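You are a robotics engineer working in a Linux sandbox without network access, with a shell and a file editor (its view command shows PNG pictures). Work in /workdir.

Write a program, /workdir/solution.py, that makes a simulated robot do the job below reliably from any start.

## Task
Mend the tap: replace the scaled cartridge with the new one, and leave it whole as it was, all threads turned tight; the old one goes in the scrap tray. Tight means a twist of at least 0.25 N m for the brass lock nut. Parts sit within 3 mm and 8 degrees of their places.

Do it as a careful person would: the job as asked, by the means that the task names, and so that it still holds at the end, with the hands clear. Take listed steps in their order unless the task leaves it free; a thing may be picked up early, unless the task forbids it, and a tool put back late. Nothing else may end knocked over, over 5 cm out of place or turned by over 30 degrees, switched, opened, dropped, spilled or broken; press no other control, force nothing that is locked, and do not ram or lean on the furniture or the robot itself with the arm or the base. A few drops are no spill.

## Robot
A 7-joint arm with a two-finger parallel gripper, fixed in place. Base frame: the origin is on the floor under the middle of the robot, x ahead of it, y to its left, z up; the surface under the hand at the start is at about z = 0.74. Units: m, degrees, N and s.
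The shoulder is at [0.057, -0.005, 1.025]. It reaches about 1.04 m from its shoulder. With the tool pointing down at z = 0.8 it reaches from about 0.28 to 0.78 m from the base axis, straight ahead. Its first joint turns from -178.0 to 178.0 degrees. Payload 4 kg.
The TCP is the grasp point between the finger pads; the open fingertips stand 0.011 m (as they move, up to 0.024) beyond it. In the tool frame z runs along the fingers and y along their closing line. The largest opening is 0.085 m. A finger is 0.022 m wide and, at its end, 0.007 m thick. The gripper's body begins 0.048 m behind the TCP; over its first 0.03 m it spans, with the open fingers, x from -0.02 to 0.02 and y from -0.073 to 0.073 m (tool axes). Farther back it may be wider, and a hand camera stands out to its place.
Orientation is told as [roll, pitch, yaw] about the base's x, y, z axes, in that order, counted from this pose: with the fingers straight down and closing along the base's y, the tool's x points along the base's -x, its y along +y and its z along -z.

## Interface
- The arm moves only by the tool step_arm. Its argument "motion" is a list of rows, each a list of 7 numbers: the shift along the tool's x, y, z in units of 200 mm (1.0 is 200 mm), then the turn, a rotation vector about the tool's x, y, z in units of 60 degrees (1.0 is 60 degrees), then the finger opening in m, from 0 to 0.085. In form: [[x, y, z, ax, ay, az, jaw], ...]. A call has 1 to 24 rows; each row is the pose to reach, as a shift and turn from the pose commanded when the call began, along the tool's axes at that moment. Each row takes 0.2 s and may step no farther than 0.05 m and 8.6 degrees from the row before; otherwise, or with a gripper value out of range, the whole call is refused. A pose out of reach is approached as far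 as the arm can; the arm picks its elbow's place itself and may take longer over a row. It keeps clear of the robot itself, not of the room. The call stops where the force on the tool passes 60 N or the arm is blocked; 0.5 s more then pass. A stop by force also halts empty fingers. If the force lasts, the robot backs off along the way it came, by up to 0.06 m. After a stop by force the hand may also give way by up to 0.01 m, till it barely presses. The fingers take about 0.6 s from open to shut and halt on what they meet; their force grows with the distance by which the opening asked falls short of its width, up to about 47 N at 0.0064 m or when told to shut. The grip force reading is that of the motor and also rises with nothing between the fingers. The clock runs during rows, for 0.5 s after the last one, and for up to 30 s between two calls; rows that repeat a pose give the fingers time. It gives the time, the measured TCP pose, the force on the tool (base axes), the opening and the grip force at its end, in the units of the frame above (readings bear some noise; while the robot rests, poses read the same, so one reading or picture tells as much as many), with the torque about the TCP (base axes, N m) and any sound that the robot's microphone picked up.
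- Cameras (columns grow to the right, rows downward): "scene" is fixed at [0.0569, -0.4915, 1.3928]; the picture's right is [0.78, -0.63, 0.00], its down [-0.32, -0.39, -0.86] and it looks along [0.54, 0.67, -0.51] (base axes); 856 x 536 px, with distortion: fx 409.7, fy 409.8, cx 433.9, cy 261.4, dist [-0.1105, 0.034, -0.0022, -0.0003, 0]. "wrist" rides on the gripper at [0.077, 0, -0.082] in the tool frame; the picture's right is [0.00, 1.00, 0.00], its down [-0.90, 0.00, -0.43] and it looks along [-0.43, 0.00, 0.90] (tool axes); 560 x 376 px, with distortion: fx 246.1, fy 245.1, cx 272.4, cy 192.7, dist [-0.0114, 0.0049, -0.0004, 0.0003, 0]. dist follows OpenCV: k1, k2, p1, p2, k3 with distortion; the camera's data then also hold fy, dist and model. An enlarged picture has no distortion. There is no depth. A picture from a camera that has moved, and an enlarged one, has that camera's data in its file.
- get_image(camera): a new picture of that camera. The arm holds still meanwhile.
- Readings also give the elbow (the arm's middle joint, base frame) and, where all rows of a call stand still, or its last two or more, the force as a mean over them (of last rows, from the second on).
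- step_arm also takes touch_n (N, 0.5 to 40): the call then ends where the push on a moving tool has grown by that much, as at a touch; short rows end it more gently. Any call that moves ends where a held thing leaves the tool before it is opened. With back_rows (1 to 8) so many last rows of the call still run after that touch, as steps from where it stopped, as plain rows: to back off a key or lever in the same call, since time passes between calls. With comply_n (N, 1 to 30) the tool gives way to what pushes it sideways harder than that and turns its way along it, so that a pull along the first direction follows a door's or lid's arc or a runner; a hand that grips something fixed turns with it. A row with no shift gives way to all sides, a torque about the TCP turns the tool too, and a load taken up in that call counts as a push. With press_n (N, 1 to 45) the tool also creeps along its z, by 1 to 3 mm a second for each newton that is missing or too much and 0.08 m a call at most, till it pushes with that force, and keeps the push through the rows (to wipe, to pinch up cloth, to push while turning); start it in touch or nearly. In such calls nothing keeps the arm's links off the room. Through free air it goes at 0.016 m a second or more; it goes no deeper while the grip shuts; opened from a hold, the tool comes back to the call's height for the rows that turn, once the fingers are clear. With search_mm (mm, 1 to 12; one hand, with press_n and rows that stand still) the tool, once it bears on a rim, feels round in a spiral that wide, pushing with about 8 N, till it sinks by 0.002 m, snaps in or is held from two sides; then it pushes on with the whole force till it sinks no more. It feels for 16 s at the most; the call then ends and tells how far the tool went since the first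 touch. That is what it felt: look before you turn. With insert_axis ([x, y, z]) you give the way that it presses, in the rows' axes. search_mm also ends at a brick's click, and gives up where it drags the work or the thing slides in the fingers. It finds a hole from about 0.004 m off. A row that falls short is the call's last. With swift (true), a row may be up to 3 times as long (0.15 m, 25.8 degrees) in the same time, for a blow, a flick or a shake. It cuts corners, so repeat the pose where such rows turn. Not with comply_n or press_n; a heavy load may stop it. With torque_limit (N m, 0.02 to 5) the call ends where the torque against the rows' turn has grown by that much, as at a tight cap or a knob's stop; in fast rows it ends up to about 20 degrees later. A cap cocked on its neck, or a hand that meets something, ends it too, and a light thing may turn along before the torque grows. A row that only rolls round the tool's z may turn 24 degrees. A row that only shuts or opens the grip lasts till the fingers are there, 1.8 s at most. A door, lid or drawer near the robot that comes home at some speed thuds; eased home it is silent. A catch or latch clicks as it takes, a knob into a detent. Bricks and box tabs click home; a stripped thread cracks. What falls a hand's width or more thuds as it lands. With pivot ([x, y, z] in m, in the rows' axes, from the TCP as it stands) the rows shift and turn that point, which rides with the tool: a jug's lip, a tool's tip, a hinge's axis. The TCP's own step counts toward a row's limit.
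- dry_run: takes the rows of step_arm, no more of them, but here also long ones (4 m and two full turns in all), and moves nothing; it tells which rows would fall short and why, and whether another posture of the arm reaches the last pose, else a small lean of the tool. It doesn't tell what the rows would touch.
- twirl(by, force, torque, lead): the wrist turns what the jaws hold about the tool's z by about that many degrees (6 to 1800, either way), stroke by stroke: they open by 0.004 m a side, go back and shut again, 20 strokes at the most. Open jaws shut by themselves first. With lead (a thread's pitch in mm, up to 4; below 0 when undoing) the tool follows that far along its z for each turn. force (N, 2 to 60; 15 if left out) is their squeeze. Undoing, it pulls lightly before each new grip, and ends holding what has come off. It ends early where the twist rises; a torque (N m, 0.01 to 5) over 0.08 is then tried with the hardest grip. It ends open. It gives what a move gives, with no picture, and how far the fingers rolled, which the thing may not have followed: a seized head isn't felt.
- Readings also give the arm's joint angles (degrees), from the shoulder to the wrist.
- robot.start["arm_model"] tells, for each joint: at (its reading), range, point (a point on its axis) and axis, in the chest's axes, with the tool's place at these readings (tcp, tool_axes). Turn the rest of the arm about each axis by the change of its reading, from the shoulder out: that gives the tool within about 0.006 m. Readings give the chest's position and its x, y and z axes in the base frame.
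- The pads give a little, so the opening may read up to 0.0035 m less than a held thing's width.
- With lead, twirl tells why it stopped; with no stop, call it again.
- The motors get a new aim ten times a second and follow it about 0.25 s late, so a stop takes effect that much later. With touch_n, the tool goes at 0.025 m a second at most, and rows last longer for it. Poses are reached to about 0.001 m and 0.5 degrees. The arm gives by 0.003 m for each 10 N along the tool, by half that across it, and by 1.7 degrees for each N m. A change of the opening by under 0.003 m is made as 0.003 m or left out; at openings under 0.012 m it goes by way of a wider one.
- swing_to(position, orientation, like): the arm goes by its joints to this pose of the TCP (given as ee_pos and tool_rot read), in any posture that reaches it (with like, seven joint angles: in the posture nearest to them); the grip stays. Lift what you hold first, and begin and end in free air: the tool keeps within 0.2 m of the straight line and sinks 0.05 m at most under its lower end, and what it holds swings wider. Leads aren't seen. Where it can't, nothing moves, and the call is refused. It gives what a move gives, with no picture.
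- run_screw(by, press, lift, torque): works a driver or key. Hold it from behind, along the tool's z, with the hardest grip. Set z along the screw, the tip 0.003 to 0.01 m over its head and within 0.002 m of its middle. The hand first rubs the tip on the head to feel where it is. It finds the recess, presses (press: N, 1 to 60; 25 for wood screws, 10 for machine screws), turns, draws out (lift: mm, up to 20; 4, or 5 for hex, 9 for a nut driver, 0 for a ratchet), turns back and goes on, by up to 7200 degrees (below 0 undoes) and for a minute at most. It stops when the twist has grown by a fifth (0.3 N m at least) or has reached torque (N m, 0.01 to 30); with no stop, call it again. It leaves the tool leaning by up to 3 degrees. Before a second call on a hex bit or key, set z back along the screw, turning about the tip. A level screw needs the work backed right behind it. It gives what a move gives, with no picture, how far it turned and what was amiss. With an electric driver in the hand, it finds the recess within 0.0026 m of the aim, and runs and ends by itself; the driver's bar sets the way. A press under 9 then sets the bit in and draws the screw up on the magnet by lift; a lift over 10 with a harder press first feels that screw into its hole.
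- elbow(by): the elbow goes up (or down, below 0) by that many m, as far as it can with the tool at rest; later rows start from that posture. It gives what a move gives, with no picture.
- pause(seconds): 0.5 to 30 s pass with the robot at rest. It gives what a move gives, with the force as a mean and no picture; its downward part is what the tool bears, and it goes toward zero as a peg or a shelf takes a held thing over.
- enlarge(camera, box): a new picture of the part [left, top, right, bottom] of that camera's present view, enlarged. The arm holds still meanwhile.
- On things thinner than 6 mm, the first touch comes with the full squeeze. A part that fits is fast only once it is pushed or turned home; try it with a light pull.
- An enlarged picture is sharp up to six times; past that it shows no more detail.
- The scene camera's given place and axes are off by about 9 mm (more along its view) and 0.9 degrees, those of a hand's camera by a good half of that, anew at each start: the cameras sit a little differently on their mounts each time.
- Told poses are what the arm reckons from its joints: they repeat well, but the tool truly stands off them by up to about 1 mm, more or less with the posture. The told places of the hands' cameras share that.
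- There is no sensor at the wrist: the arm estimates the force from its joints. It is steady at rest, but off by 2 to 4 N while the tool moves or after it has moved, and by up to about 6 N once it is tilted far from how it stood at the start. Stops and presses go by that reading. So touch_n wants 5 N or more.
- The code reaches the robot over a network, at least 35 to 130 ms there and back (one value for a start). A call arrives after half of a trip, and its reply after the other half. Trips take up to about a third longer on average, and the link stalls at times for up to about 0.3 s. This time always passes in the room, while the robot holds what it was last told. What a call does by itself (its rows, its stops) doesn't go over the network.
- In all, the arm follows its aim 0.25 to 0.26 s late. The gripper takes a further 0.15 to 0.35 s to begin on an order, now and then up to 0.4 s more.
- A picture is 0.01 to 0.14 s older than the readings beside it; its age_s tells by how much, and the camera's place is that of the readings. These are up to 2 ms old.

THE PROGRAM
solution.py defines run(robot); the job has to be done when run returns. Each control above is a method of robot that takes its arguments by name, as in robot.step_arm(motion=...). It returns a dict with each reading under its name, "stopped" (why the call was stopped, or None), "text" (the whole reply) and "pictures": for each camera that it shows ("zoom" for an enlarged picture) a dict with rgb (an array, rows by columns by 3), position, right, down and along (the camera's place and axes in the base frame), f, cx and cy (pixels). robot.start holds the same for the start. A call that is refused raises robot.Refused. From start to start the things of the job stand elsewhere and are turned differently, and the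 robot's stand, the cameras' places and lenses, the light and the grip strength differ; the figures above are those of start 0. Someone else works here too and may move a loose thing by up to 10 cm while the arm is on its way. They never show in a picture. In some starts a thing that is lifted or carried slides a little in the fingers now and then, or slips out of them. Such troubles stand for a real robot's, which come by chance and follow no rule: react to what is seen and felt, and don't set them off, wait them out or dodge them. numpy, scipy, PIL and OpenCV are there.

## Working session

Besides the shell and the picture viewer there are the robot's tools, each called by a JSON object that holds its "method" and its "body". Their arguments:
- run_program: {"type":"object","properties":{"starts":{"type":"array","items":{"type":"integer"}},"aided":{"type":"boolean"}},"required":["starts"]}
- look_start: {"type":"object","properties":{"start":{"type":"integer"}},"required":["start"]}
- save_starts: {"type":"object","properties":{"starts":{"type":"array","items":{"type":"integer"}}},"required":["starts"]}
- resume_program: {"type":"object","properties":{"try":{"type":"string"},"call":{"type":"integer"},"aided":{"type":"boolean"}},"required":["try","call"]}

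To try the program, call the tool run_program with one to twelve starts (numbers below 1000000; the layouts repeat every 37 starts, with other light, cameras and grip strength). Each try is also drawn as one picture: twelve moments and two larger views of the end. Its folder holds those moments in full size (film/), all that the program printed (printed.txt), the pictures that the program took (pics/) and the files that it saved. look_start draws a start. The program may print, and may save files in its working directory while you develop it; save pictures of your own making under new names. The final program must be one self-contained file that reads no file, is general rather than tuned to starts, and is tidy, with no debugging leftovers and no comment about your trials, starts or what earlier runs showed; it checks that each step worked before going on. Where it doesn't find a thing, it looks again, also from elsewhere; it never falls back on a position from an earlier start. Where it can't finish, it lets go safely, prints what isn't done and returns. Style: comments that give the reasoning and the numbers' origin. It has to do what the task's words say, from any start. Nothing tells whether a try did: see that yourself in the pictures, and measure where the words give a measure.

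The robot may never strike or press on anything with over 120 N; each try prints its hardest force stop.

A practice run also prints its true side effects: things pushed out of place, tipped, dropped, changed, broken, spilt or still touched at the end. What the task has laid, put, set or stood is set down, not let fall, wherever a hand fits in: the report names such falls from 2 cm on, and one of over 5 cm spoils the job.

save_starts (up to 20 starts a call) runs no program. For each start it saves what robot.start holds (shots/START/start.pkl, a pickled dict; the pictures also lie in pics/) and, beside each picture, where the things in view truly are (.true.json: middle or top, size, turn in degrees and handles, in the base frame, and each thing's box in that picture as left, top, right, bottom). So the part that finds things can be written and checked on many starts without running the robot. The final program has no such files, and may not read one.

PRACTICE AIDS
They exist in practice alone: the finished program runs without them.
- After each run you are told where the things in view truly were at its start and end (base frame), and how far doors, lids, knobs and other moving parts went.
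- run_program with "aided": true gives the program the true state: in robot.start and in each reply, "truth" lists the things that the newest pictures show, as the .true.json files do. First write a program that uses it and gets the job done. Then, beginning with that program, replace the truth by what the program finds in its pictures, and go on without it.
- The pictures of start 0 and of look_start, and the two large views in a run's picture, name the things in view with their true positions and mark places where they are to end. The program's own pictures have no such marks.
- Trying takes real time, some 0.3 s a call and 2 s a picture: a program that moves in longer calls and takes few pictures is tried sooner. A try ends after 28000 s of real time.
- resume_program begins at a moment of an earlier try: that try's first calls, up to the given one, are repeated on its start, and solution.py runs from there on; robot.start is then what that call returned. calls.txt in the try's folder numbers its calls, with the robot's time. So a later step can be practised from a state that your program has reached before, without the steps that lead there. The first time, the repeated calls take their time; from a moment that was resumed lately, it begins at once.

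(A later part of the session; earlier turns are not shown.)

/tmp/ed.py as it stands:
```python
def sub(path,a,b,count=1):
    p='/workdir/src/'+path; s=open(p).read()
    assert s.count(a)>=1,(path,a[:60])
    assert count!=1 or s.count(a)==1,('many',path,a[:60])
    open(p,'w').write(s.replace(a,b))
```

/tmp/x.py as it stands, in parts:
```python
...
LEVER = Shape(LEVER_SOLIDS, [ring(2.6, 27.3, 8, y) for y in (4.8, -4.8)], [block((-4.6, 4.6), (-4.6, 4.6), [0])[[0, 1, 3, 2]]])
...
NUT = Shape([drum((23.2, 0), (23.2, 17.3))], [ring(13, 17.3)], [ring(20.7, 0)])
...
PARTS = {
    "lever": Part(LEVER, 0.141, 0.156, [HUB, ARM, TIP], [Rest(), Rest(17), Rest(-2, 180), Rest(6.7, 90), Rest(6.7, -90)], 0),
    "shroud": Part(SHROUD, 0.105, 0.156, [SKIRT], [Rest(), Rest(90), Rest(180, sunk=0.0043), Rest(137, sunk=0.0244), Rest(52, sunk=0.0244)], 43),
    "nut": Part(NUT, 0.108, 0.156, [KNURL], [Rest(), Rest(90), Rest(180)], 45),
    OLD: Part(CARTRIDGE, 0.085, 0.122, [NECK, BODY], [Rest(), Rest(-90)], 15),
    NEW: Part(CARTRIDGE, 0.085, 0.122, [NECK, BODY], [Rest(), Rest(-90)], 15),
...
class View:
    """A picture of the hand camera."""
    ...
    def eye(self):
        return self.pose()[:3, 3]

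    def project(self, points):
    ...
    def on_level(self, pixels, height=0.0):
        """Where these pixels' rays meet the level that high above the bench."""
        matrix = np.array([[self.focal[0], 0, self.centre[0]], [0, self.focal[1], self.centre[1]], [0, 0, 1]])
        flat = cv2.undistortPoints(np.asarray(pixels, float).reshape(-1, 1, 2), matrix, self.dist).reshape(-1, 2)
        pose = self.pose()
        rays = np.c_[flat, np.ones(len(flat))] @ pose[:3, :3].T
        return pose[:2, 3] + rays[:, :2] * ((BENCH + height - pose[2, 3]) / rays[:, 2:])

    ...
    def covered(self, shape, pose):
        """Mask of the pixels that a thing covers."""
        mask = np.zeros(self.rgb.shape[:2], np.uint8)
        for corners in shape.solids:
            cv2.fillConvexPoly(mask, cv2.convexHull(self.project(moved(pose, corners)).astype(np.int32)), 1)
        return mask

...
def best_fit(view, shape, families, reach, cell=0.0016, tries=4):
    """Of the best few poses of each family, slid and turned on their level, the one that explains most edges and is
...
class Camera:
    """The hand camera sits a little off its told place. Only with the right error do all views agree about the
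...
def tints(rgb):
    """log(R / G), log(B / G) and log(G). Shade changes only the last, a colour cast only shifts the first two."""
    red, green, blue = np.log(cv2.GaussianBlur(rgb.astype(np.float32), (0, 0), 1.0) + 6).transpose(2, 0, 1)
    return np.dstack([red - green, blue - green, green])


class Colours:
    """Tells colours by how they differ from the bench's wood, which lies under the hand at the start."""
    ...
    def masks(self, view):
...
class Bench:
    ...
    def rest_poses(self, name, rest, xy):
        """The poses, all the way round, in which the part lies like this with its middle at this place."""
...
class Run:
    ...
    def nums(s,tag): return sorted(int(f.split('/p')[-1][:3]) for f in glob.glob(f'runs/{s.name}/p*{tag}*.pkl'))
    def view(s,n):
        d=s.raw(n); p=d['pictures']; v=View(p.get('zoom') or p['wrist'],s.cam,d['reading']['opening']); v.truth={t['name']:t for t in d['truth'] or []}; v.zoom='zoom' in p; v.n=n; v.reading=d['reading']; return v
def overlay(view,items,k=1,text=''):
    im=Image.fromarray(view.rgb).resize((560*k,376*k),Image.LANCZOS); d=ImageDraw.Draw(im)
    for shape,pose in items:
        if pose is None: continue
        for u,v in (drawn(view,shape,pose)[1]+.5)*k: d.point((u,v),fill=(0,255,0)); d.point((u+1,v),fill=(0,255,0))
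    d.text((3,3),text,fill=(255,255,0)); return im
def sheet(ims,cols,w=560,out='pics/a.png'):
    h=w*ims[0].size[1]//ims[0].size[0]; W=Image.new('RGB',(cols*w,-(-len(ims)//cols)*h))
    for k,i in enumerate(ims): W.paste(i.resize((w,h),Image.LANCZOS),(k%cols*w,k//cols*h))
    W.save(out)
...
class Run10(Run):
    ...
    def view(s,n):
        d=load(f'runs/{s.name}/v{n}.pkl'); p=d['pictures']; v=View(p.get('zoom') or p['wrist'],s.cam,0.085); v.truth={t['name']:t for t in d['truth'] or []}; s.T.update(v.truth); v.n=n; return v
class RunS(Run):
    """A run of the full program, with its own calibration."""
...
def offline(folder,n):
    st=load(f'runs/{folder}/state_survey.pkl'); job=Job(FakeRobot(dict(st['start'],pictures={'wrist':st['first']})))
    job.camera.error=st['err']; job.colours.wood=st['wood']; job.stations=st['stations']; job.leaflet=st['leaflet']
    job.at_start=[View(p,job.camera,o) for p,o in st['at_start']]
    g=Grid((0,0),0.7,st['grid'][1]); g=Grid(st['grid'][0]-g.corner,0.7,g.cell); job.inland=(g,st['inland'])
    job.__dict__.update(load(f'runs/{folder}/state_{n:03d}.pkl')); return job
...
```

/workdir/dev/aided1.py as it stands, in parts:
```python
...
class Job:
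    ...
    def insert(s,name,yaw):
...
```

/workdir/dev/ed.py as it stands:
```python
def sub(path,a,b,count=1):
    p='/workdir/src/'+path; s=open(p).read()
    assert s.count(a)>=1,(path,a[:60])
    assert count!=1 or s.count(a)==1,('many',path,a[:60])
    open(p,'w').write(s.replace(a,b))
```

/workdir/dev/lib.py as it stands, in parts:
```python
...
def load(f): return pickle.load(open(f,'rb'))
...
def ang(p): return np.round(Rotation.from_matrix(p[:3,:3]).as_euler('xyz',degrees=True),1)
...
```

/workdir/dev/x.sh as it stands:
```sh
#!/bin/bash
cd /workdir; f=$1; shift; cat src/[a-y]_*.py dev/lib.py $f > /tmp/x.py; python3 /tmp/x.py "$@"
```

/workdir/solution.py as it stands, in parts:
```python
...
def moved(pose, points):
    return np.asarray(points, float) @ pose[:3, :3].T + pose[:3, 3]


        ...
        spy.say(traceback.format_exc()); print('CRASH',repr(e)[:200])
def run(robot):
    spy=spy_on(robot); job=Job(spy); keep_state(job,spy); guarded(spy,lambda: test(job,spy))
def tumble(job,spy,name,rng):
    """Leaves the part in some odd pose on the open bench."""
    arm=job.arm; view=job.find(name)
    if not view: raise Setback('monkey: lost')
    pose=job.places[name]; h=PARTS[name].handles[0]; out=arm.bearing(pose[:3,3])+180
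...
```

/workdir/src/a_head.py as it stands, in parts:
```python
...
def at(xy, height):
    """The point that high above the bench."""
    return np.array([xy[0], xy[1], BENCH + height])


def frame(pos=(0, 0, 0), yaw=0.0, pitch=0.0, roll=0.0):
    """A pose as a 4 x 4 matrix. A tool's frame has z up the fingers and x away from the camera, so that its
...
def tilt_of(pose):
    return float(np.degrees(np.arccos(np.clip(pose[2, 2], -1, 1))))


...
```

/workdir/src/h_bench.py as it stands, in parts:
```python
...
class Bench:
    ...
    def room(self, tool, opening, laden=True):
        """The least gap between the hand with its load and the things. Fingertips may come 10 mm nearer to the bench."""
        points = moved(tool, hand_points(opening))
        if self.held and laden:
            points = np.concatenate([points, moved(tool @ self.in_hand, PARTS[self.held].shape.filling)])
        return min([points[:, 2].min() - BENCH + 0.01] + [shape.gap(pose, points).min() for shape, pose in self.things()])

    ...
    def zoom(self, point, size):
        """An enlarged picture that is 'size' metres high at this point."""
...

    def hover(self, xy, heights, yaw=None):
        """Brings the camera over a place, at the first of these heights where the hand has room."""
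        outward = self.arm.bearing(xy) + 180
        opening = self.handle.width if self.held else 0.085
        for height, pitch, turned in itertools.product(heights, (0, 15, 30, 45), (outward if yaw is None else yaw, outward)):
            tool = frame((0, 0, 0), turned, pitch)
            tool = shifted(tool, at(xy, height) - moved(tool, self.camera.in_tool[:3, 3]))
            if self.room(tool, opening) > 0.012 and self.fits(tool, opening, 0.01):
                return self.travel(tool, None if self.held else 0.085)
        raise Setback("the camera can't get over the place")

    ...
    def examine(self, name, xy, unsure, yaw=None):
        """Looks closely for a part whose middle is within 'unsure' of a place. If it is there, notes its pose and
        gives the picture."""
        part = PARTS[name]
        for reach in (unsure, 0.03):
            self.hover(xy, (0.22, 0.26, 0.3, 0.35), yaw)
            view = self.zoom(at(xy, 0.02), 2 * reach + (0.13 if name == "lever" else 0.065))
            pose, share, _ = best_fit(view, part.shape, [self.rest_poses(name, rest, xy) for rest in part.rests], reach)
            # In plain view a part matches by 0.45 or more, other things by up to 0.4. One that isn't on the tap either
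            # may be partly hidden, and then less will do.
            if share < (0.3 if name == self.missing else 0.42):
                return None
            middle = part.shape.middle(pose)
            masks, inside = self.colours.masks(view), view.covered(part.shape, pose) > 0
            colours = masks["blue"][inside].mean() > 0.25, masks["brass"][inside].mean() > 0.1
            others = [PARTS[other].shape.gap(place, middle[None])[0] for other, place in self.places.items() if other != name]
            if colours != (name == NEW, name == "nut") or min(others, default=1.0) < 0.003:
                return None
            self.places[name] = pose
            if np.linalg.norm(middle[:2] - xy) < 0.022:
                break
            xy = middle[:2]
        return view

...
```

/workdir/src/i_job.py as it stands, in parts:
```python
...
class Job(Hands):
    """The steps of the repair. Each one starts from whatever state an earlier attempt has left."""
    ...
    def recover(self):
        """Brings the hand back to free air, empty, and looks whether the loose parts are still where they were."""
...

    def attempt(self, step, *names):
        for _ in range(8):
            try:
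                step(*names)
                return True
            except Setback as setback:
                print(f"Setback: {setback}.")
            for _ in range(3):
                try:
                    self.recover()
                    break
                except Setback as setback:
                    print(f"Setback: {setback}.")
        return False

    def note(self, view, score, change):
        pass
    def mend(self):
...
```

View /workdir/pics/a.png

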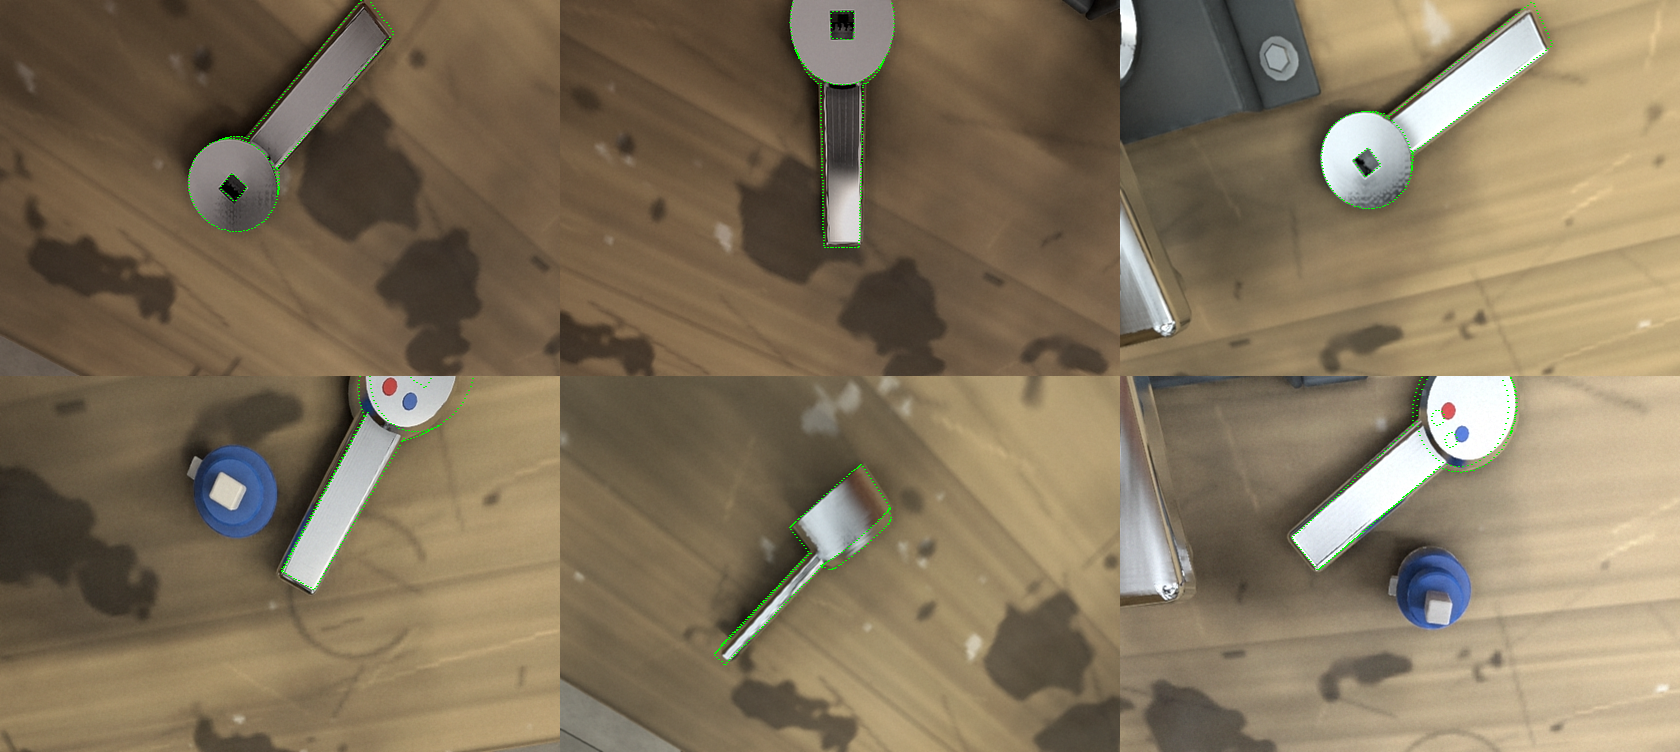

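```bash
cd /workdir && cat > /tmp/t2.py <<'EOF'
ims=[]
J=offline('020_start57',84); J.tap=J.tray=None
import os
for run in ('020_start69','020_start13','020_start57','020_start6','020_start4','020_start48','017_start55','017_start58','017_start65'):
  R=RunS(run); k=0
  for n in R.nums('examine'):
    v=R.view(n); T=[t for k_,t in v.truth.items() if 'lever' in k_]
    if not T or T[0]['centre'][2]>0.8 or T[0]['tilt']>30: continue
    xy=np.array(T[0]['centre'][:2]); px=v.project(at(xy,0.02))
    if abs(px[0]-280)>140 or abs(px[1]-188)>110: continue
    k+=1
    if k>3: break
    fits=[best_fit(v,LEVER,[J.rest_poses('lever',r,xy)],0.03) for r in PARTS['lever'].rests[:3]]
    p,s,l=max(fits,key=lambda f:f[1]**2*f[2])
    print(run,n,T[0]['tilt'],round(tilt_of(p)),[tuple(np.round(f[1:],2).tolist()) for f in fits]); ims.append(overlay(v,[(LEVER,p)],text=f'{run} {n}'))
sheet(ims[:16],4,420)
EOF
time dev/x.sh /tmp/t2.py 2>&1 | tail -60
```

```text
020_start69 26 0 0 [(0.66, 476.3), (0.57, 436.55), (0.5, 403.97)]
020_start69 46 0 0 [(0.62, 547.98), (0.55, 521.67), (0.59, 471.04)]
020_start69 60 0 0 [(0.65, 492.85), (0.54, 455.67), (0.53, 409.16)]
020_start13 24 0 0 [(0.62, 464.44), (0.55, 417.89), (0.49, 400.25)]
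020_start13 44 0 0 [(0.65, 584.76), (0.53, 572.97), (0.57, 509.88)]
020_start13 47 0 0 [(0.64, 456.17), (0.57, 417.52), (0.5, 401.21)]
020_start57 25 0 0 [(0.63, 455.85), (0.57, 414.83), (0.54, 401.3)]
020_start57 74 0 0 [(0.65, 441.39), (0.63, 387.76), (0.65, 370.84)]
020_start6 25 0 0 [(0.63, 469.85), (0.55, 430.0), (0.49, 401.88)]
020_start4 24 0 0 [(0.52, 427.94), (0.53, 374.37), (0.52, 340.48)]
020_start4 109 0 178 [(0.66, 398.04), (0.61, 443.3), (0.73, 431.25)]
020_start4 152 17 17 [(0.49, 559.4), (0.64, 566.83), (0.58, 450.18)]
020_start48 24 0 0 [(0.65, 487.5), (0.63, 443.64), (0.58, 410.51)]
020_start48 61 17 17 [(0.5, 488.31), (0.66, 445.14), (0.59, 409.17)]
017_start58 146 0 0 [(0.57, 436.53), (0.6, 384.11), (0.56, 374.55)]
017_start65 161 0 0 [(0.67, 437.38), (0.51, 408.46), (0.58, 370.14)]
real	0m18.456s
user	0m33.165s
sys	0m0.159s
```

View /workdir/pics/a.png

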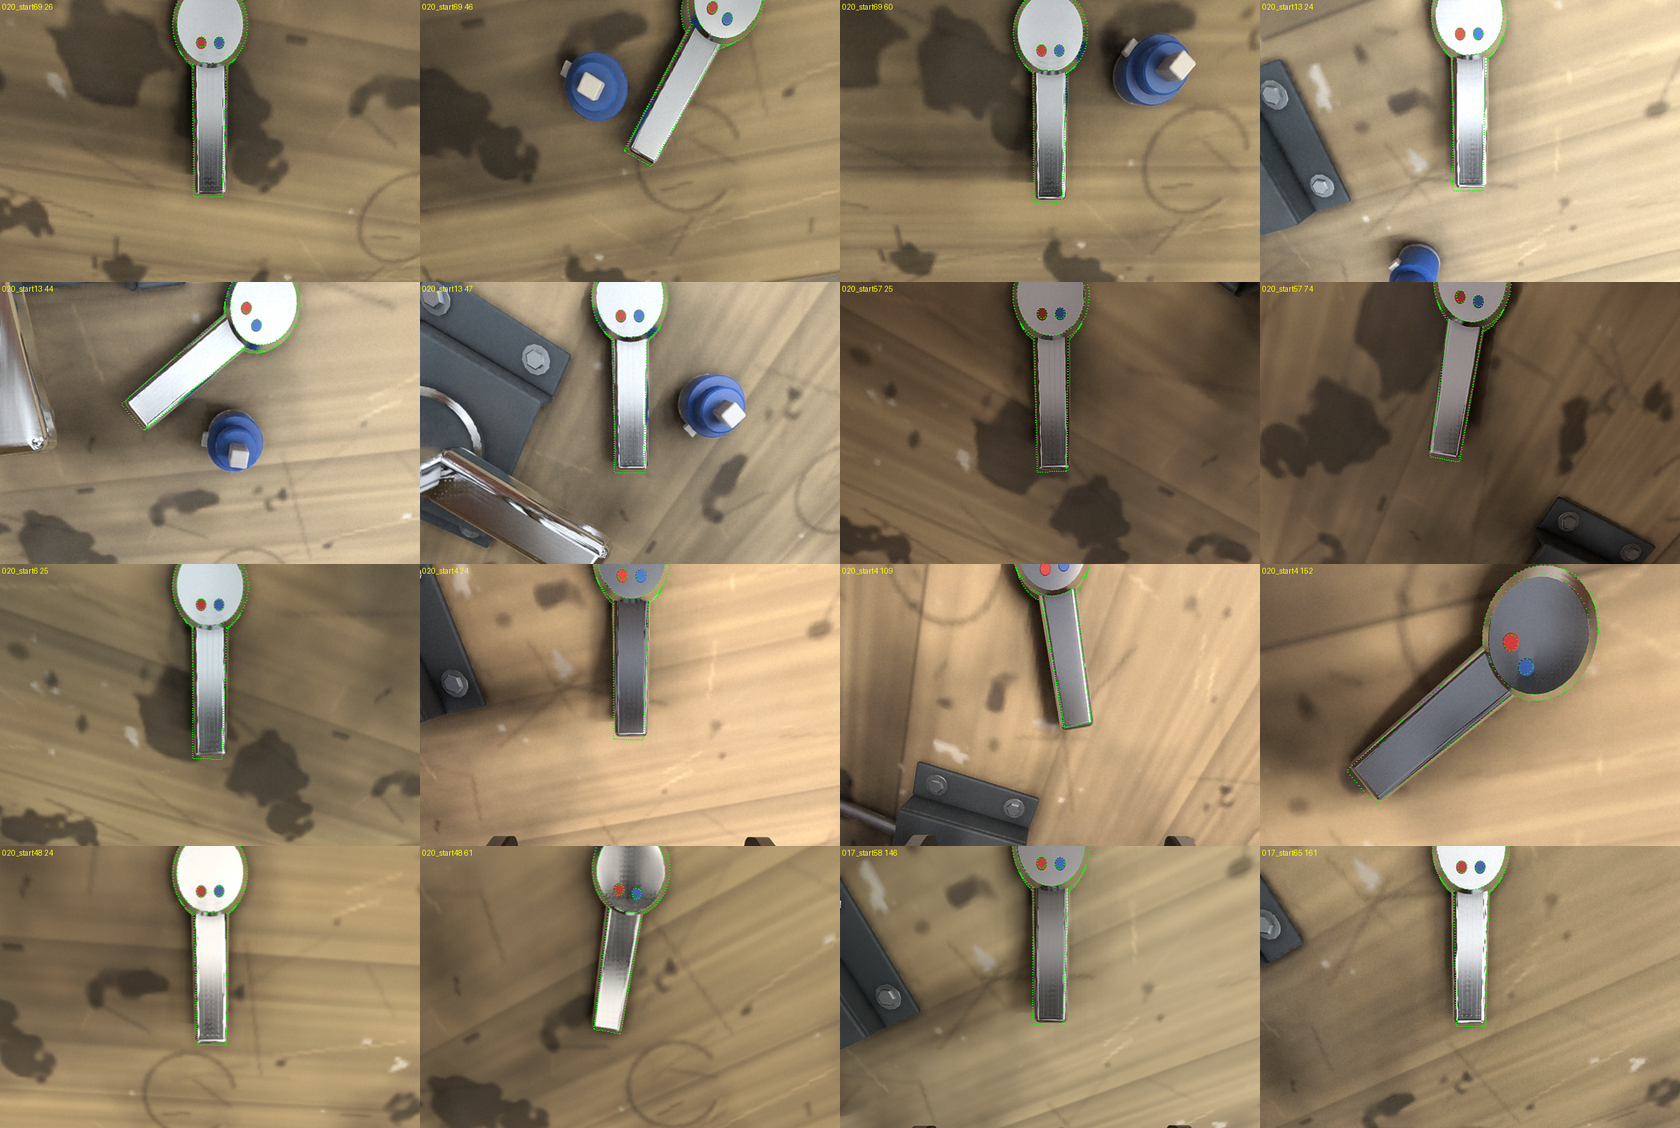

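```bash
cd /workdir && cat > /tmp/e.py <<'EOF'
import sys; sys.path.insert(0,'dev')
from ed import sub
sub('h_bench.py','''    def hover(self, xy, heights, yaw=None):
        """Brings the camera over a place, at the first of these heights where the hand has room."""''','''    def hover(self, xy, heights, yaw=None, back=0.0):
        """Brings the camera over a place, at the first of these heights where the hand has room. It looks toward the
        fingers and sees only 40 mm the other way, so for a long thing it has to stand back."""''')
sub('h_bench.py','moved(tool, self.camera.in_tool[:3, 3]))','moved(tool, self.camera.in_tool[:3, 3] + (back, 0, 0)))')
sub('h_bench.py','''        part = PARTS[name]
        for reach in (unsure, 0.03):
            self.hover(xy, (0.22, 0.26, 0.3, 0.35), yaw)
            view = self.zoom(at(xy, 0.02), 2 * reach + (0.13 if name == "lever" else 0.065))''','''        part, (size, back) = PARTS[name], (0.13, 0.04) if name == "lever" else (0.065, 0.0)
        for reach in (unsure, 0.03):
            self.hover(xy, (0.22, 0.26, 0.3, 0.35), yaw, back)
            view = self.zoom(at(xy, 0.02), 2 * reach + size)''')
sub('i_job.py','''            try:
                step(*names)
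                return True
            except Setback as setback:
                print(f"Setback: {setback}.")
            for _ in range(3):
                try:
                    self.recover()
                    break
                except Setback as setback:
                    print(f"Setback: {setback}.")
        return False
''','''            if self.succeeds(step, *names):
                return True
            any(self.succeeds(self.recover) for _ in range(3))
        return False
''')
sub('i_job.py','''    def attempt(self, step, *names):''','''    def succeeds(self, step, *names):
        try:
            step(*names)
        except (Setback, self.robot.Refused) as setback:
            print(f"Setback: {setback}.")
            return False
        return True

    def attempt(self, step, *names):''')
EOF
python3 /tmp/e.py
cat > dev/final.py <<'EOF'
import re,glob
s=''.join(open(f).read() for f in sorted(glob.glob('/workdir/src/[a-y]_*.py')))
s=re.sub(r'\n    def note\(self, view, score, change\):\n        pass\n','',s)
s=re.sub(r'\n +self\.note\(.*','',s)
head=open('/workdir/src/0_doc.txt').read()
open('/workdir/solution.py','w').write(head+s.rstrip()+'\n\n\ndef run(robot):\n    Job(robot).mend()\n')
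EOF
cat > src/0_doc.txt <<'EOF'
"""Changes the cartridge of a mixer tap.

The lever, the shroud and the lock nut come off and are set on the bench, the scaled cartridge goes into the scrap
tray, and the new cartridge, nut, shroud and lever go on in that order.

Things are found by laying their outlines over the hand camera's pictures, and fitted by touch. A loose part is looked
at anew before each grasp, and a held one before it is used. One that has slipped out of the fingers is searched for
and turned the right way up. Lengths are in m, angles in degrees and forces in N, unless a comment says otherwise.
"""
EOF
python3 dev/final.py; python3 -m pyflakes solution.py; wc -l solution.py; grep -n 'note' solution.py
```

```text
1526 solution.py
929:        """Looks closely for a part whose middle is within 'unsure' of a place. If it is there, notes its pose and
python3.13: No module named pyflakes
```

{"method": "run_program", "body": {"starts": [101,102,103,104,105,106,107,108]}}

```text
start 101: the program ran to its end; ended at 788 s after 472 calls; force stops 0; side effects: none; picture: runs/022_start101/film.png
truly, at the start (base frame, m): new cartridge middle [0.622, -0.325, 0.775], turned 107.0 degrees; chrome dome shroud middle [0.6, -0.05, 0.861], turned -90.0 degrees; chrome mixer lever middle [0.563, -0.05, 0.897], turned -90.0 degrees; scrap tray top [0.632, 0.202, 0.744], turned -79.0 degrees
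truly, at the end (base frame, m): chrome mixer lever middle [0.457, 0.085, 0.756], turned -77.0 degrees
Setback: the shroud slipped out of the fingers.
Setback: the fingers didn't find the shroud.
Setback: the nut slipped out of the fingers.
Setback: the nut can't be brought square into the fingers.
Setback: the nut is no longer where it was.
Setback: the fingers didn't find the shroud.
Setback: the camera can't get over the place.
Setback: the camera can't get over the place.
Setback: out of reach.
Setback: out of reach.
Setback: the camera can't get over the place.
Setback: the camera can't get over the place.
Setback: the fingers didn't find the shroud.
Not done: put the shroud on; put the lever on; check the tap.

start 102: the program ran to its end; ended at 480 s after 281 calls; force stops 0; side effects: none; picture: runs/022_start102/film.png
truly, at the start (base frame, m): new cartridge middle [0.503, -0.059, 0.775], turned 149.0 degrees; chrome dome shroud middle [0.65, -0.05, 0.861], turned -90.0 degrees; chrome mixer lever middle [0.613, -0.05, 0.897], turned -90.0 degrees; scrap tray top [0.623, 0.147, 0.744], turned -52.0 degrees
truly, at the end (base frame, m): brass lock nut middle [0.401, -0.166, 0.748], turned -56.0 degrees; chrome dome shroud middle [0.457, 0.071, 0.756], turned -75.0 degrees
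Setback: the fingers didn't find the nut.
Setback: the fingers didn't find the nut.
Setback: the fingers didn't find the nut.
Setback: the fingers didn't find the nut.
Setback: the fingers didn't find the nut.
Setback: the fingers didn't find the nut.
Setback: the fingers didn't find the nut.
Setback: the fingers didn't find the nut.
Not done: put the nut on; put the shroud on; put the lever on; check the tap.

start 103: the program ran to its end; ended at 330 s after 172 calls; force stops 0; side effects: none; picture: runs/022_start103/film.png
truly, at the start (base frame, m): new cartridge middle [0.554, -0.293, 0.775], turned -107.0 degrees; chrome dome shroud middle [0.65, -0.05, 0.861], turned -90.0 degrees; chrome mixer lever middle [0.613, -0.05, 0.897], turned -90.0 degrees; scrap tray top [0.609, 0.149, 0.744], turned -116.0 degrees
truly, at the end (base frame, m): chrome dome shroud middle [0.65, -0.05, 0.861], turned -91.0 degrees; chrome mixer lever middle [0.613, -0.049, 0.897], turned -91.0 degrees; scaled cartridge middle [0.609, 0.149, 0.779], turned 22.0 degrees; scrap tray top [0.609, 0.149, 0.744], turned -116.0 degrees; scrap tray middle [0.609, 0.149, 0.755], turned -116.0 degrees; mixer tap leaflet middle [0.888, -0.234, 0.873], turned -104.0 degrees
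The tap is mended, and the old cartridge is in the tray.

start 104: the program ran to its end; ended at 410 s after 222 calls; force stops 0; side effects: none; picture: runs/022_start104/film.png
truly, at the start (base frame, m): new cartridge middle [0.486, -0.176, 0.775], turned 177.0 degrees; chrome dome shroud middle [0.6, 0.1, 0.861], turned -90.0 degrees; chrome mixer lever middle [0.563, 0.1, 0.897], turned -90.0 degrees; scrap tray top [0.486, 0.223, 0.744], turned -115.0 degrees
truly, at the end (base frame, m): chrome dome shroud middle [0.6, 0.1, 0.861], turned -90.0 degrees; chrome mixer lever middle [0.563, 0.101, 0.897], turned -91.0 degrees; scaled cartridge middle [0.487, 0.226, 0.779], turned 19.0 degrees; scrap tray top [0.486, 0.223, 0.744], turned -115.0 degrees; scrap tray middle [0.486, 0.223, 0.755], turned -115.0 degrees
Setback: the lever slipped out of the fingers.
Setback: the lever slipped out of the fingers.
The tap is mended, and the old cartridge is in the tray.

start 105: the program ran to its end; ended at 349 s after 173 calls; force stops 0; side effects: none; picture: runs/022_start105/film.png
truly, at the start (base frame, m): new cartridge middle [0.643, -0.25, 0.775], turned -153.0 degrees; chrome dome shroud middle [0.6, -0.05, 0.861], turned -90.0 degrees; chrome mixer lever middle [0.563, -0.05, 0.897], turned -90.0 degrees; scrap tray top [0.691, 0.153, 0.744], turned -124.0 degrees; scrap tray middle [0.691, 0.153, 0.755], turned -124.0 degrees
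truly, at the end (base frame, m): chrome dome shroud middle [0.6, -0.05, 0.861], turned -90.0 degrees; chrome mixer lever middle [0.563, -0.05, 0.897], turned -90.0 degrees; scaled cartridge middle [0.692, 0.155, 0.779], turned 19.0 degrees; scrap tray middle [0.691, 0.153, 0.755], turned -124.0 degrees; mixer tap leaflet middle [0.866, -0.176, 0.873], turned -86.0 degrees
The tap is mended, and the old cartridge is in the tray.

start 106: the program ran to its end; ended at 392 s after 207 calls; force stops 0; side effects: none; picture: runs/022_start106/film.png
truly, at the start (base frame, m): new cartridge middle [0.511, -0.127, 0.775], turned 180.0 degrees; chrome dome shroud middle [0.7, 0.0, 0.861], turned -90.0 degrees; chrome mixer lever middle [0.663, 0.0, 0.897], turned -90.0 degrees; scrap tray top [0.624, 0.177, 0.744], turned -78.0 degrees
truly, at the end (base frame, m): chrome dome shroud middle [0.7, 0.0, 0.861], turned -89.0 degrees; chrome mixer lever middle [0.663, 0.001, 0.897], turned -91.0 degrees; scaled cartridge middle [0.627, 0.176, 0.779], turned 17.0 degrees; scrap tray top [0.624, 0.177, 0.744], turned -78.0 degrees; scrap tray middle [0.624, 0.177, 0.755], turned -78.0 degrees
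Setback: the new cartridge isn't home.
The tap is mended, and the old cartridge is in the tray.

start 107: the program ran to its end; ended at 361 s after 189 calls; force stops 0; side effects: none; picture: runs/022_start107/film.png
truly, at the start (base frame, m): new cartridge middle [0.577, 0.032, 0.775], turned 36.0 degrees; chrome dome shroud middle [0.65, 0.15, 0.861], turned -90.0 degrees; chrome mixer lever middle [0.613, 0.15, 0.897], turned -90.0 degrees; scrap tray top [0.605, 0.327, 0.744], turned -116.0 degrees
truly, at the end (base frame, m): chrome dome shroud middle [0.65, 0.15, 0.861], turned 174.0 degrees; chrome mixer lever middle [0.613, 0.15, 0.897], turned -89.0 degrees; scaled cartridge middle [0.605, 0.329, 0.779], turned 18.0 degrees; scrap tray top [0.605, 0.327, 0.744], turned -116.0 degrees; scrap tray middle [0.605, 0.327, 0.755], turned -116.0 degrees
Setback: the shroud is no longer where it was.
The tap is mended, and the old cartridge is in the tray.

start 108: the program ran to its end; ended at 331 s after 170 calls; force stops 0; side effects: none; picture: runs/022_start108/film.png
truly, at the start (base frame, m): new cartridge middle [0.562, -0.14, 0.775], turned -113.0 degrees; chrome dome shroud middle [0.65, 0.0, 0.861], turned -90.0 degrees; chrome mixer lever middle [0.613, 0.0, 0.897], turned -90.0 degrees; scrap tray top [0.619, 0.214, 0.744], turned -96.0 degrees
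truly, at the end (base frame, m): chrome dome shroud middle [0.65, 0.0, 0.861], turned -89.0 degrees; chrome mixer lever middle [0.613, 0.001, 0.897], turned -91.0 degrees; scaled cartridge middle [0.622, 0.215, 0.779], turned 21.0 degrees; scrap tray top [0.619, 0.214, 0.744], turned -96.0 degrees; scrap tray middle [0.619, 0.214, 0.755], turned -96.0 degrees
The tap is mended, and the old cartridge is in the tray.
```

```bash
cd /workdir; ls runs/022_start102 runs/022_start102/pics | head -80; head -5 runs/022_start102/calls.txt | cut -c1-250; cp solution.py dev/fallback_022.py
```

```text
runs/022_start102:
calls.txt
film
film.png
pics
printed.txt
solution.py

runs/022_start102/pics:
000_scene.json
000_scene.png
000_wrist.json
000_wrist.png
002_wrist.json
002_wrist.png
005_wrist.json
005_wrist.png
007_wrist.json
007_wrist.png
009_wrist.json
009_wrist.png
012_wrist.json
012_wrist.png
013_zoom.json
013_zoom.png
022_zoom.json
022_zoom.png
036_zoom.json
036_zoom.png
069_zoom.json
069_zoom.png
082_zoom.json
082_zoom.png
084_wrist.json
084_wrist.png
091_zoom.json
091_zoom.png
092_wrist.json
092_wrist.png
094_zoom.json
094_zoom.png
097_zoom.json
097_zoom.png
101_zoom.json
101_zoom.png
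104_zoom.json
104_zoom.png
118_zoom.json
118_zoom.png
122_wrist.json
122_wrist.png
124_wrist.json
124_wrist.png
126_wrist.json
126_wrist.png
128_wrist.json
128_wrist.png
131_zoom.json
131_zoom.png
133_zoom.json
133_zoom.png
135_zoom.json
135_zoom.png
143_zoom.json
143_zoom.png
145_zoom.json
145_zoom.png
148_wrist.json
148_wrist.png
150_wrist.json
150_wrist.png
152_wrist.json
152_wrist.png
154_wrist.json
154_wrist.png
156_zoom.json
156_zoom.png
159_zoom.json
159_zoom.png
161_zoom.json
1 2.0 s step_arm
2 2.0 s get_image
3 5.8 s step_arm
4 5.8 s get_image
5 7.7 s step_arm
```

View /workdir/runs/022_start102/film.png

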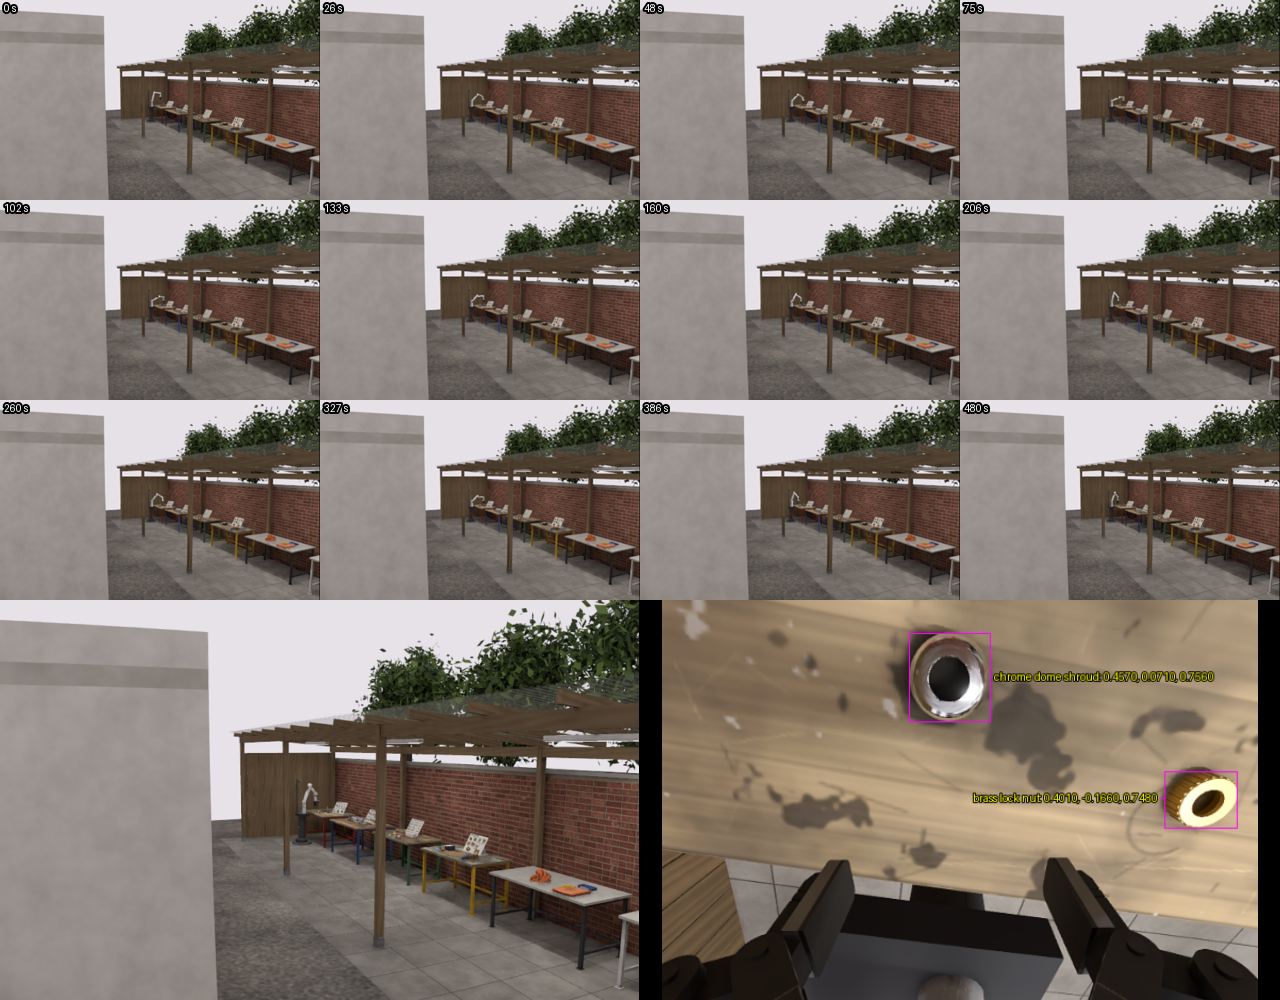

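```bash
cd /workdir && cat > dev/pv.py <<'EOF'
import sys,glob
from PIL import Image,ImageDraw
# pv.py cols width run:n,n | run:a-b
cols,w=int(sys.argv[1]),int(sys.argv[2]); h=w*376//560; fs=[]
for a in sys.argv[3:]:
    r,ns=a.split(':'); al=sorted(f for f in glob.glob(f'runs/{r}/pics/*.png') if 'scene' not in f)
    num=lambda f:int(f.split('/')[-1].split('_')[0])
    for n in ns.split(','):
        lo,hi=(map(int,n.split('-')) if '-' in n else (int(n),int(n)))
        fs+=[f for f in al if lo<=num(f)<=hi]
W=Image.new('RGB',(cols*w,-(-len(fs)//cols)*h))
for k,f in enumerate(fs):
    i=Image.open(f).convert('RGB').resize((w,h),Image.LANCZOS); ImageDraw.Draw(i).text((3,3),f[5:-4].replace('/pics',''),fill=(255,255,0)); W.paste(i,(k%cols*w,k//cols*h))
W.save('pics/a.png'); print(len(fs))
EOF
python3 dev/pv.py 4 400 022_start102:118-145; cat runs/022_start102/pics/118_zoom.json
```

```text
10
{"position": [0.4003, -0.1661, 0.9594], "right": [-0.4364, -0.8998, 0.0002], "down": [-0.8141, 0.395, 0.4257], "along": [-0.3831, 0.1857, -0.9049], "f": 593.7, "cx": 295.7, "cy": 469.1, "age_s": 0.045}
```

View /workdir/pics/a.png

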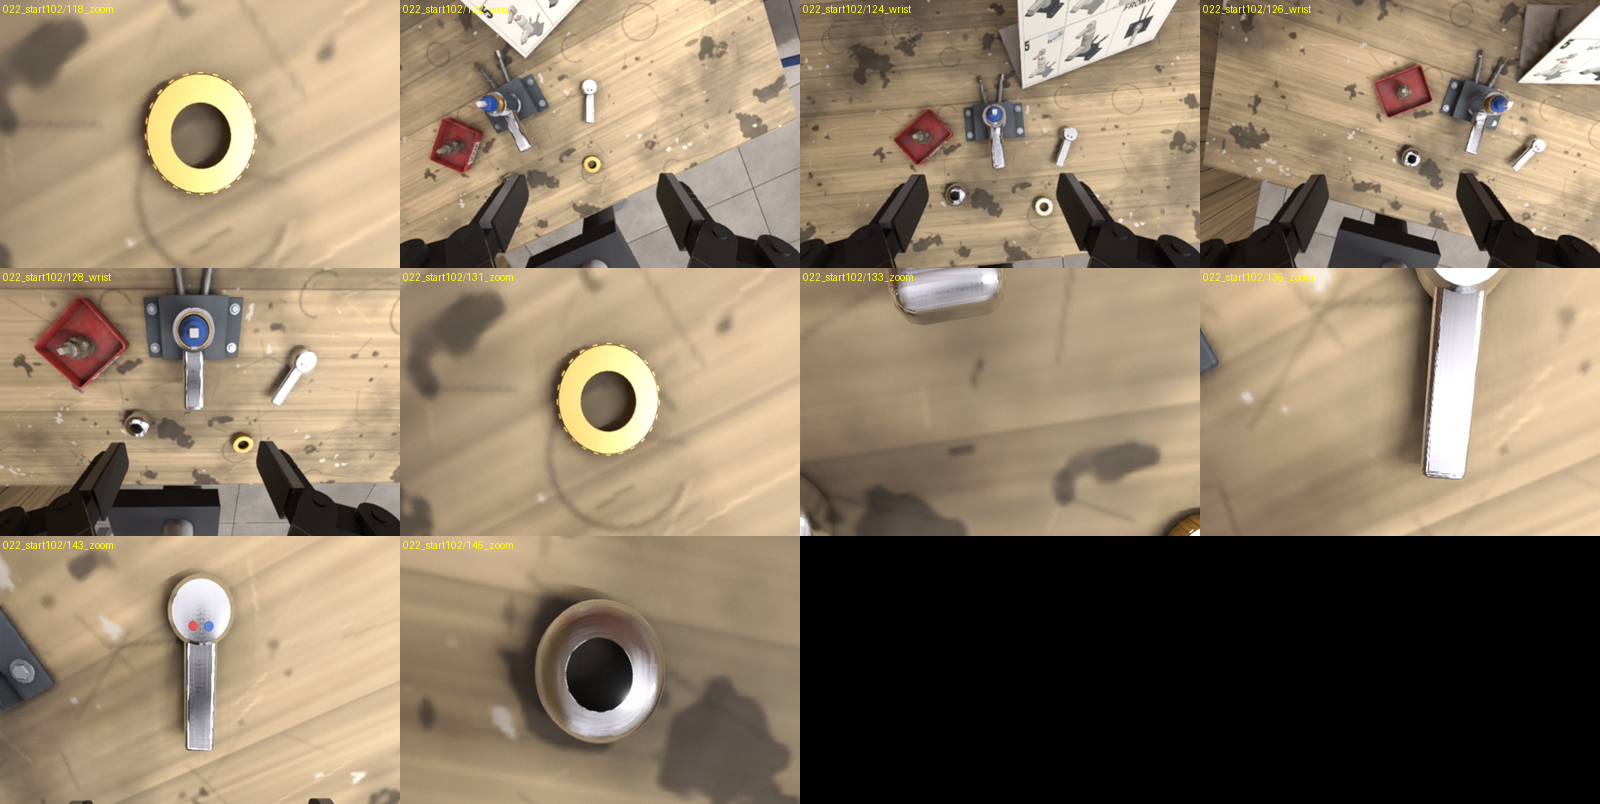

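```bash
cd /workdir && cat >> dev/lib.py <<'EOF'
import json
class Pics:
    """The pictures of a run without logs; the camera is uncorrected."""
    def __init__(s,name):
        s.name=name; p=s.pic(0); tool=frame((0,0,0)); s.cam=Camera.__new__(Camera); s.cam.error=np.eye(4)
        s.cam.in_tool=load('runs/020_start57/state_survey.pkl')['in_tool']; s.col=Colours(s.view(0))
    def pic(s,n):
        f=[f for f in glob.glob(f'runs/{s.name}/pics/{n:03d}_*.png') if 'scene' not in f][0]
        return dict(json.load(open(f[:-3]+'json')),rgb=np.array(Image.open(f).convert('RGB')))
    def view(s,n,op=0.085): return View(s.pic(n),s.cam,op)
EOF
cat > /tmp/t3.py <<'EOF'
J=offline('020_start57',84); J.tap=J.tray=None
P=Pics('022_start102')
for n in (118,131):
    v=P.view(n); xy=v.on_level([[280,188]],0.02)[0]
    p,s,l=best_fit(v,NUT,[J.rest_poses('nut',r,xy) for r in PARTS['nut'].rests],0.03); ins=v.covered(NUT,p)>0
    t=(tints(v.rgb)-P.col.wood)[ins]
    print(n,round(s,2),ang(p),P.col.masks(v)['brass'][ins].mean().round(3),np.percentile(t,[10,30,50,70,90],axis=0).T.round(2).tolist(),np.median(v.rgb[ins],axis=0))
EOF
dev/x.sh /tmp/t3.py; ls runs/022_start101/pics/*.png | grep -v scene | sed 's/.*\///; s/.png//; s/_zoom/z/; s/_wrist/w/' | tr '\n' ' '; python3 dev/pv.py 6 300 022_start101:20-150
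```

```text
118 0.87 [0.  0.  0.7] 0.048 [[-0.13, -0.11, -0.05, -0.0, 0.04], [-0.29, -0.25, -0.13, 0.01, 0.04], [-0.95, -0.55, 0.11, 0.17, 0.19]] [254. 234. 142.]
131 0.86 [0.  0.  0.6] 0.04 [[-0.13, -0.11, -0.04, -0.0, 0.04], [-0.28, -0.24, -0.12, 0.01, 0.07], [-1.02, -0.58, 0.09, 0.17, 0.19]] [254. 232. 143.]
000w 002w 005w 007w 009w 012w 013z 022z 037z 043z 046z 048w 051w 053w 055w 058z 067z 070z 072w 075w 077w 079w 082z 107z 119z 122w 128z 129w 132z 134z 138z 141z 155z 157z 162z 167z 170z 173w 175w 177w 179w 182z 184z 186z 188w 190w 192w 194w 197z 199z 202z 206z 216z 219z 223z 231z 234z 238z 247z 250z 254z 262z 265z 269z 278z 281z 285z 293z 296z 300z 310z 312z 314z 317z 321z 329z 332z 336z 345z 348z 351z 353z 355z 358z 363z 370z 372z 376z 378z 404w 406w 409w 411w 413z 420z 422w 425w 428w 430w 432z 435z 437w 439w 441w 443w 445z 448z 451w 453w 455w 457w 459z 463z 465w 467w 469w 471w 473z 478z 480w 482w 484w 486w 488z 491z 493w 495w 497w 499w 502z 505z 507w 509w 511w 513w 515z 522z 25
```

View /workdir/pics/a.png

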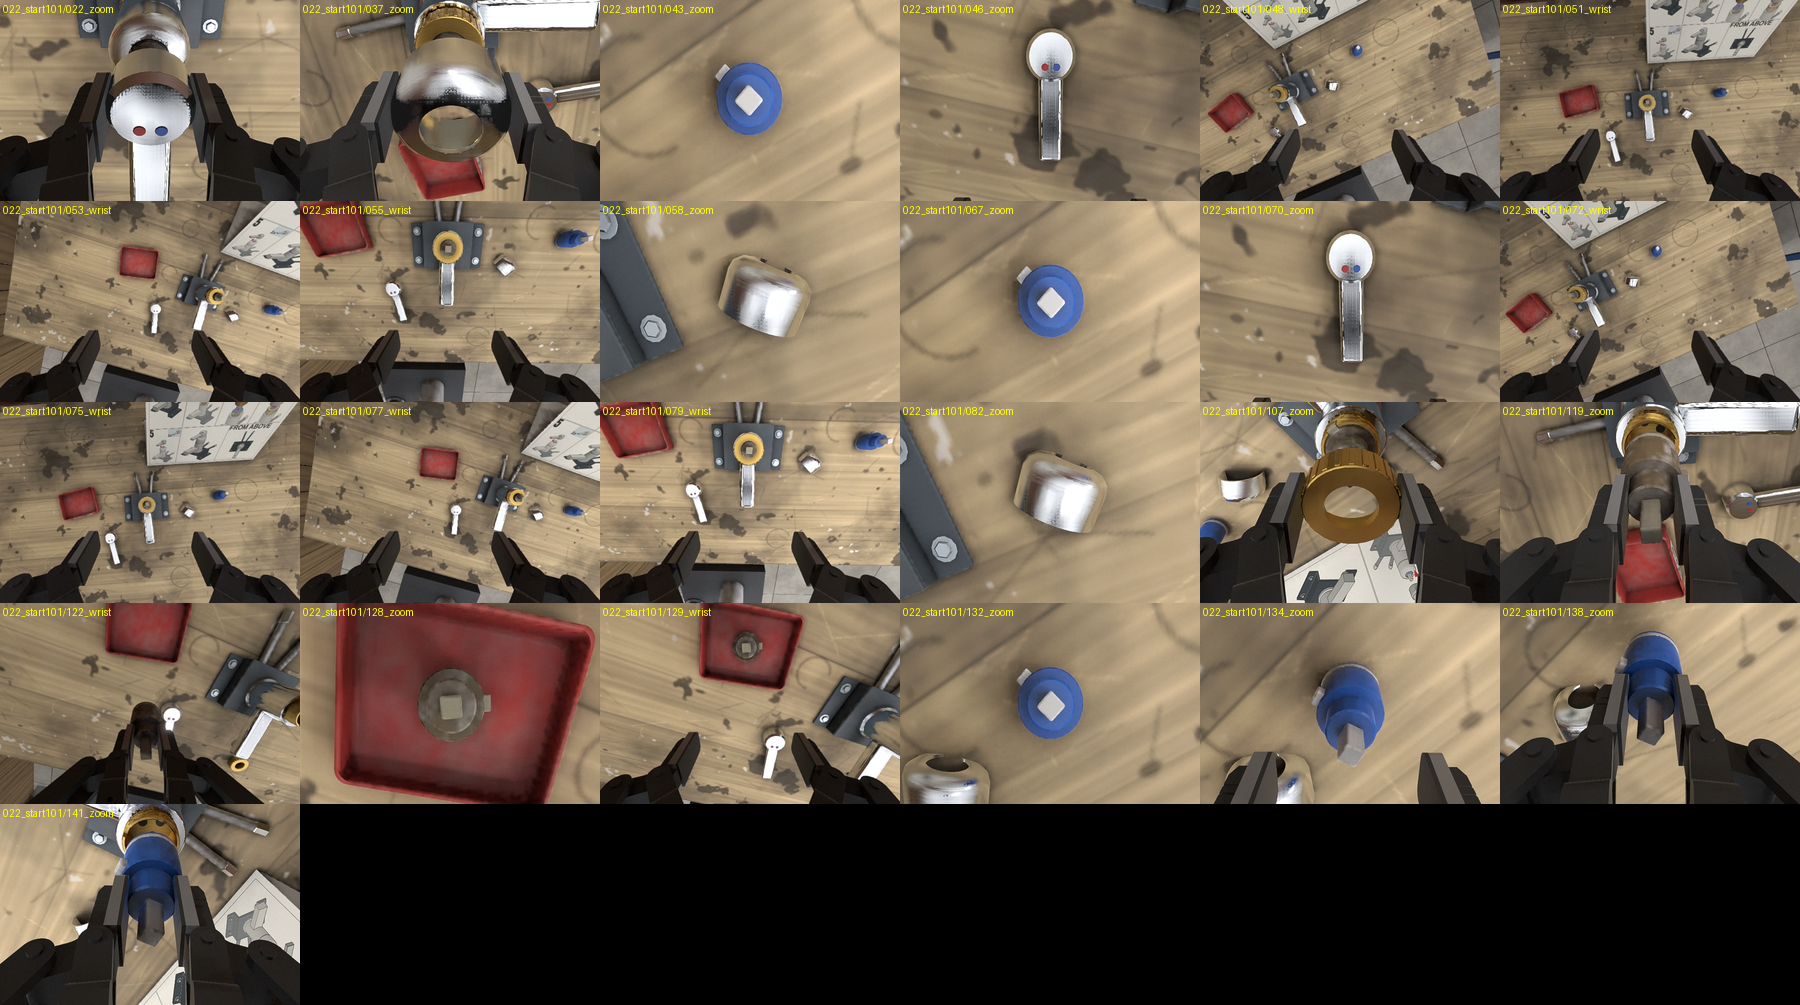

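```bash
cd /workdir && python3 dev/pv.py 7 260 022_start101:155-170,182-186,197-378
```

```text
49
```

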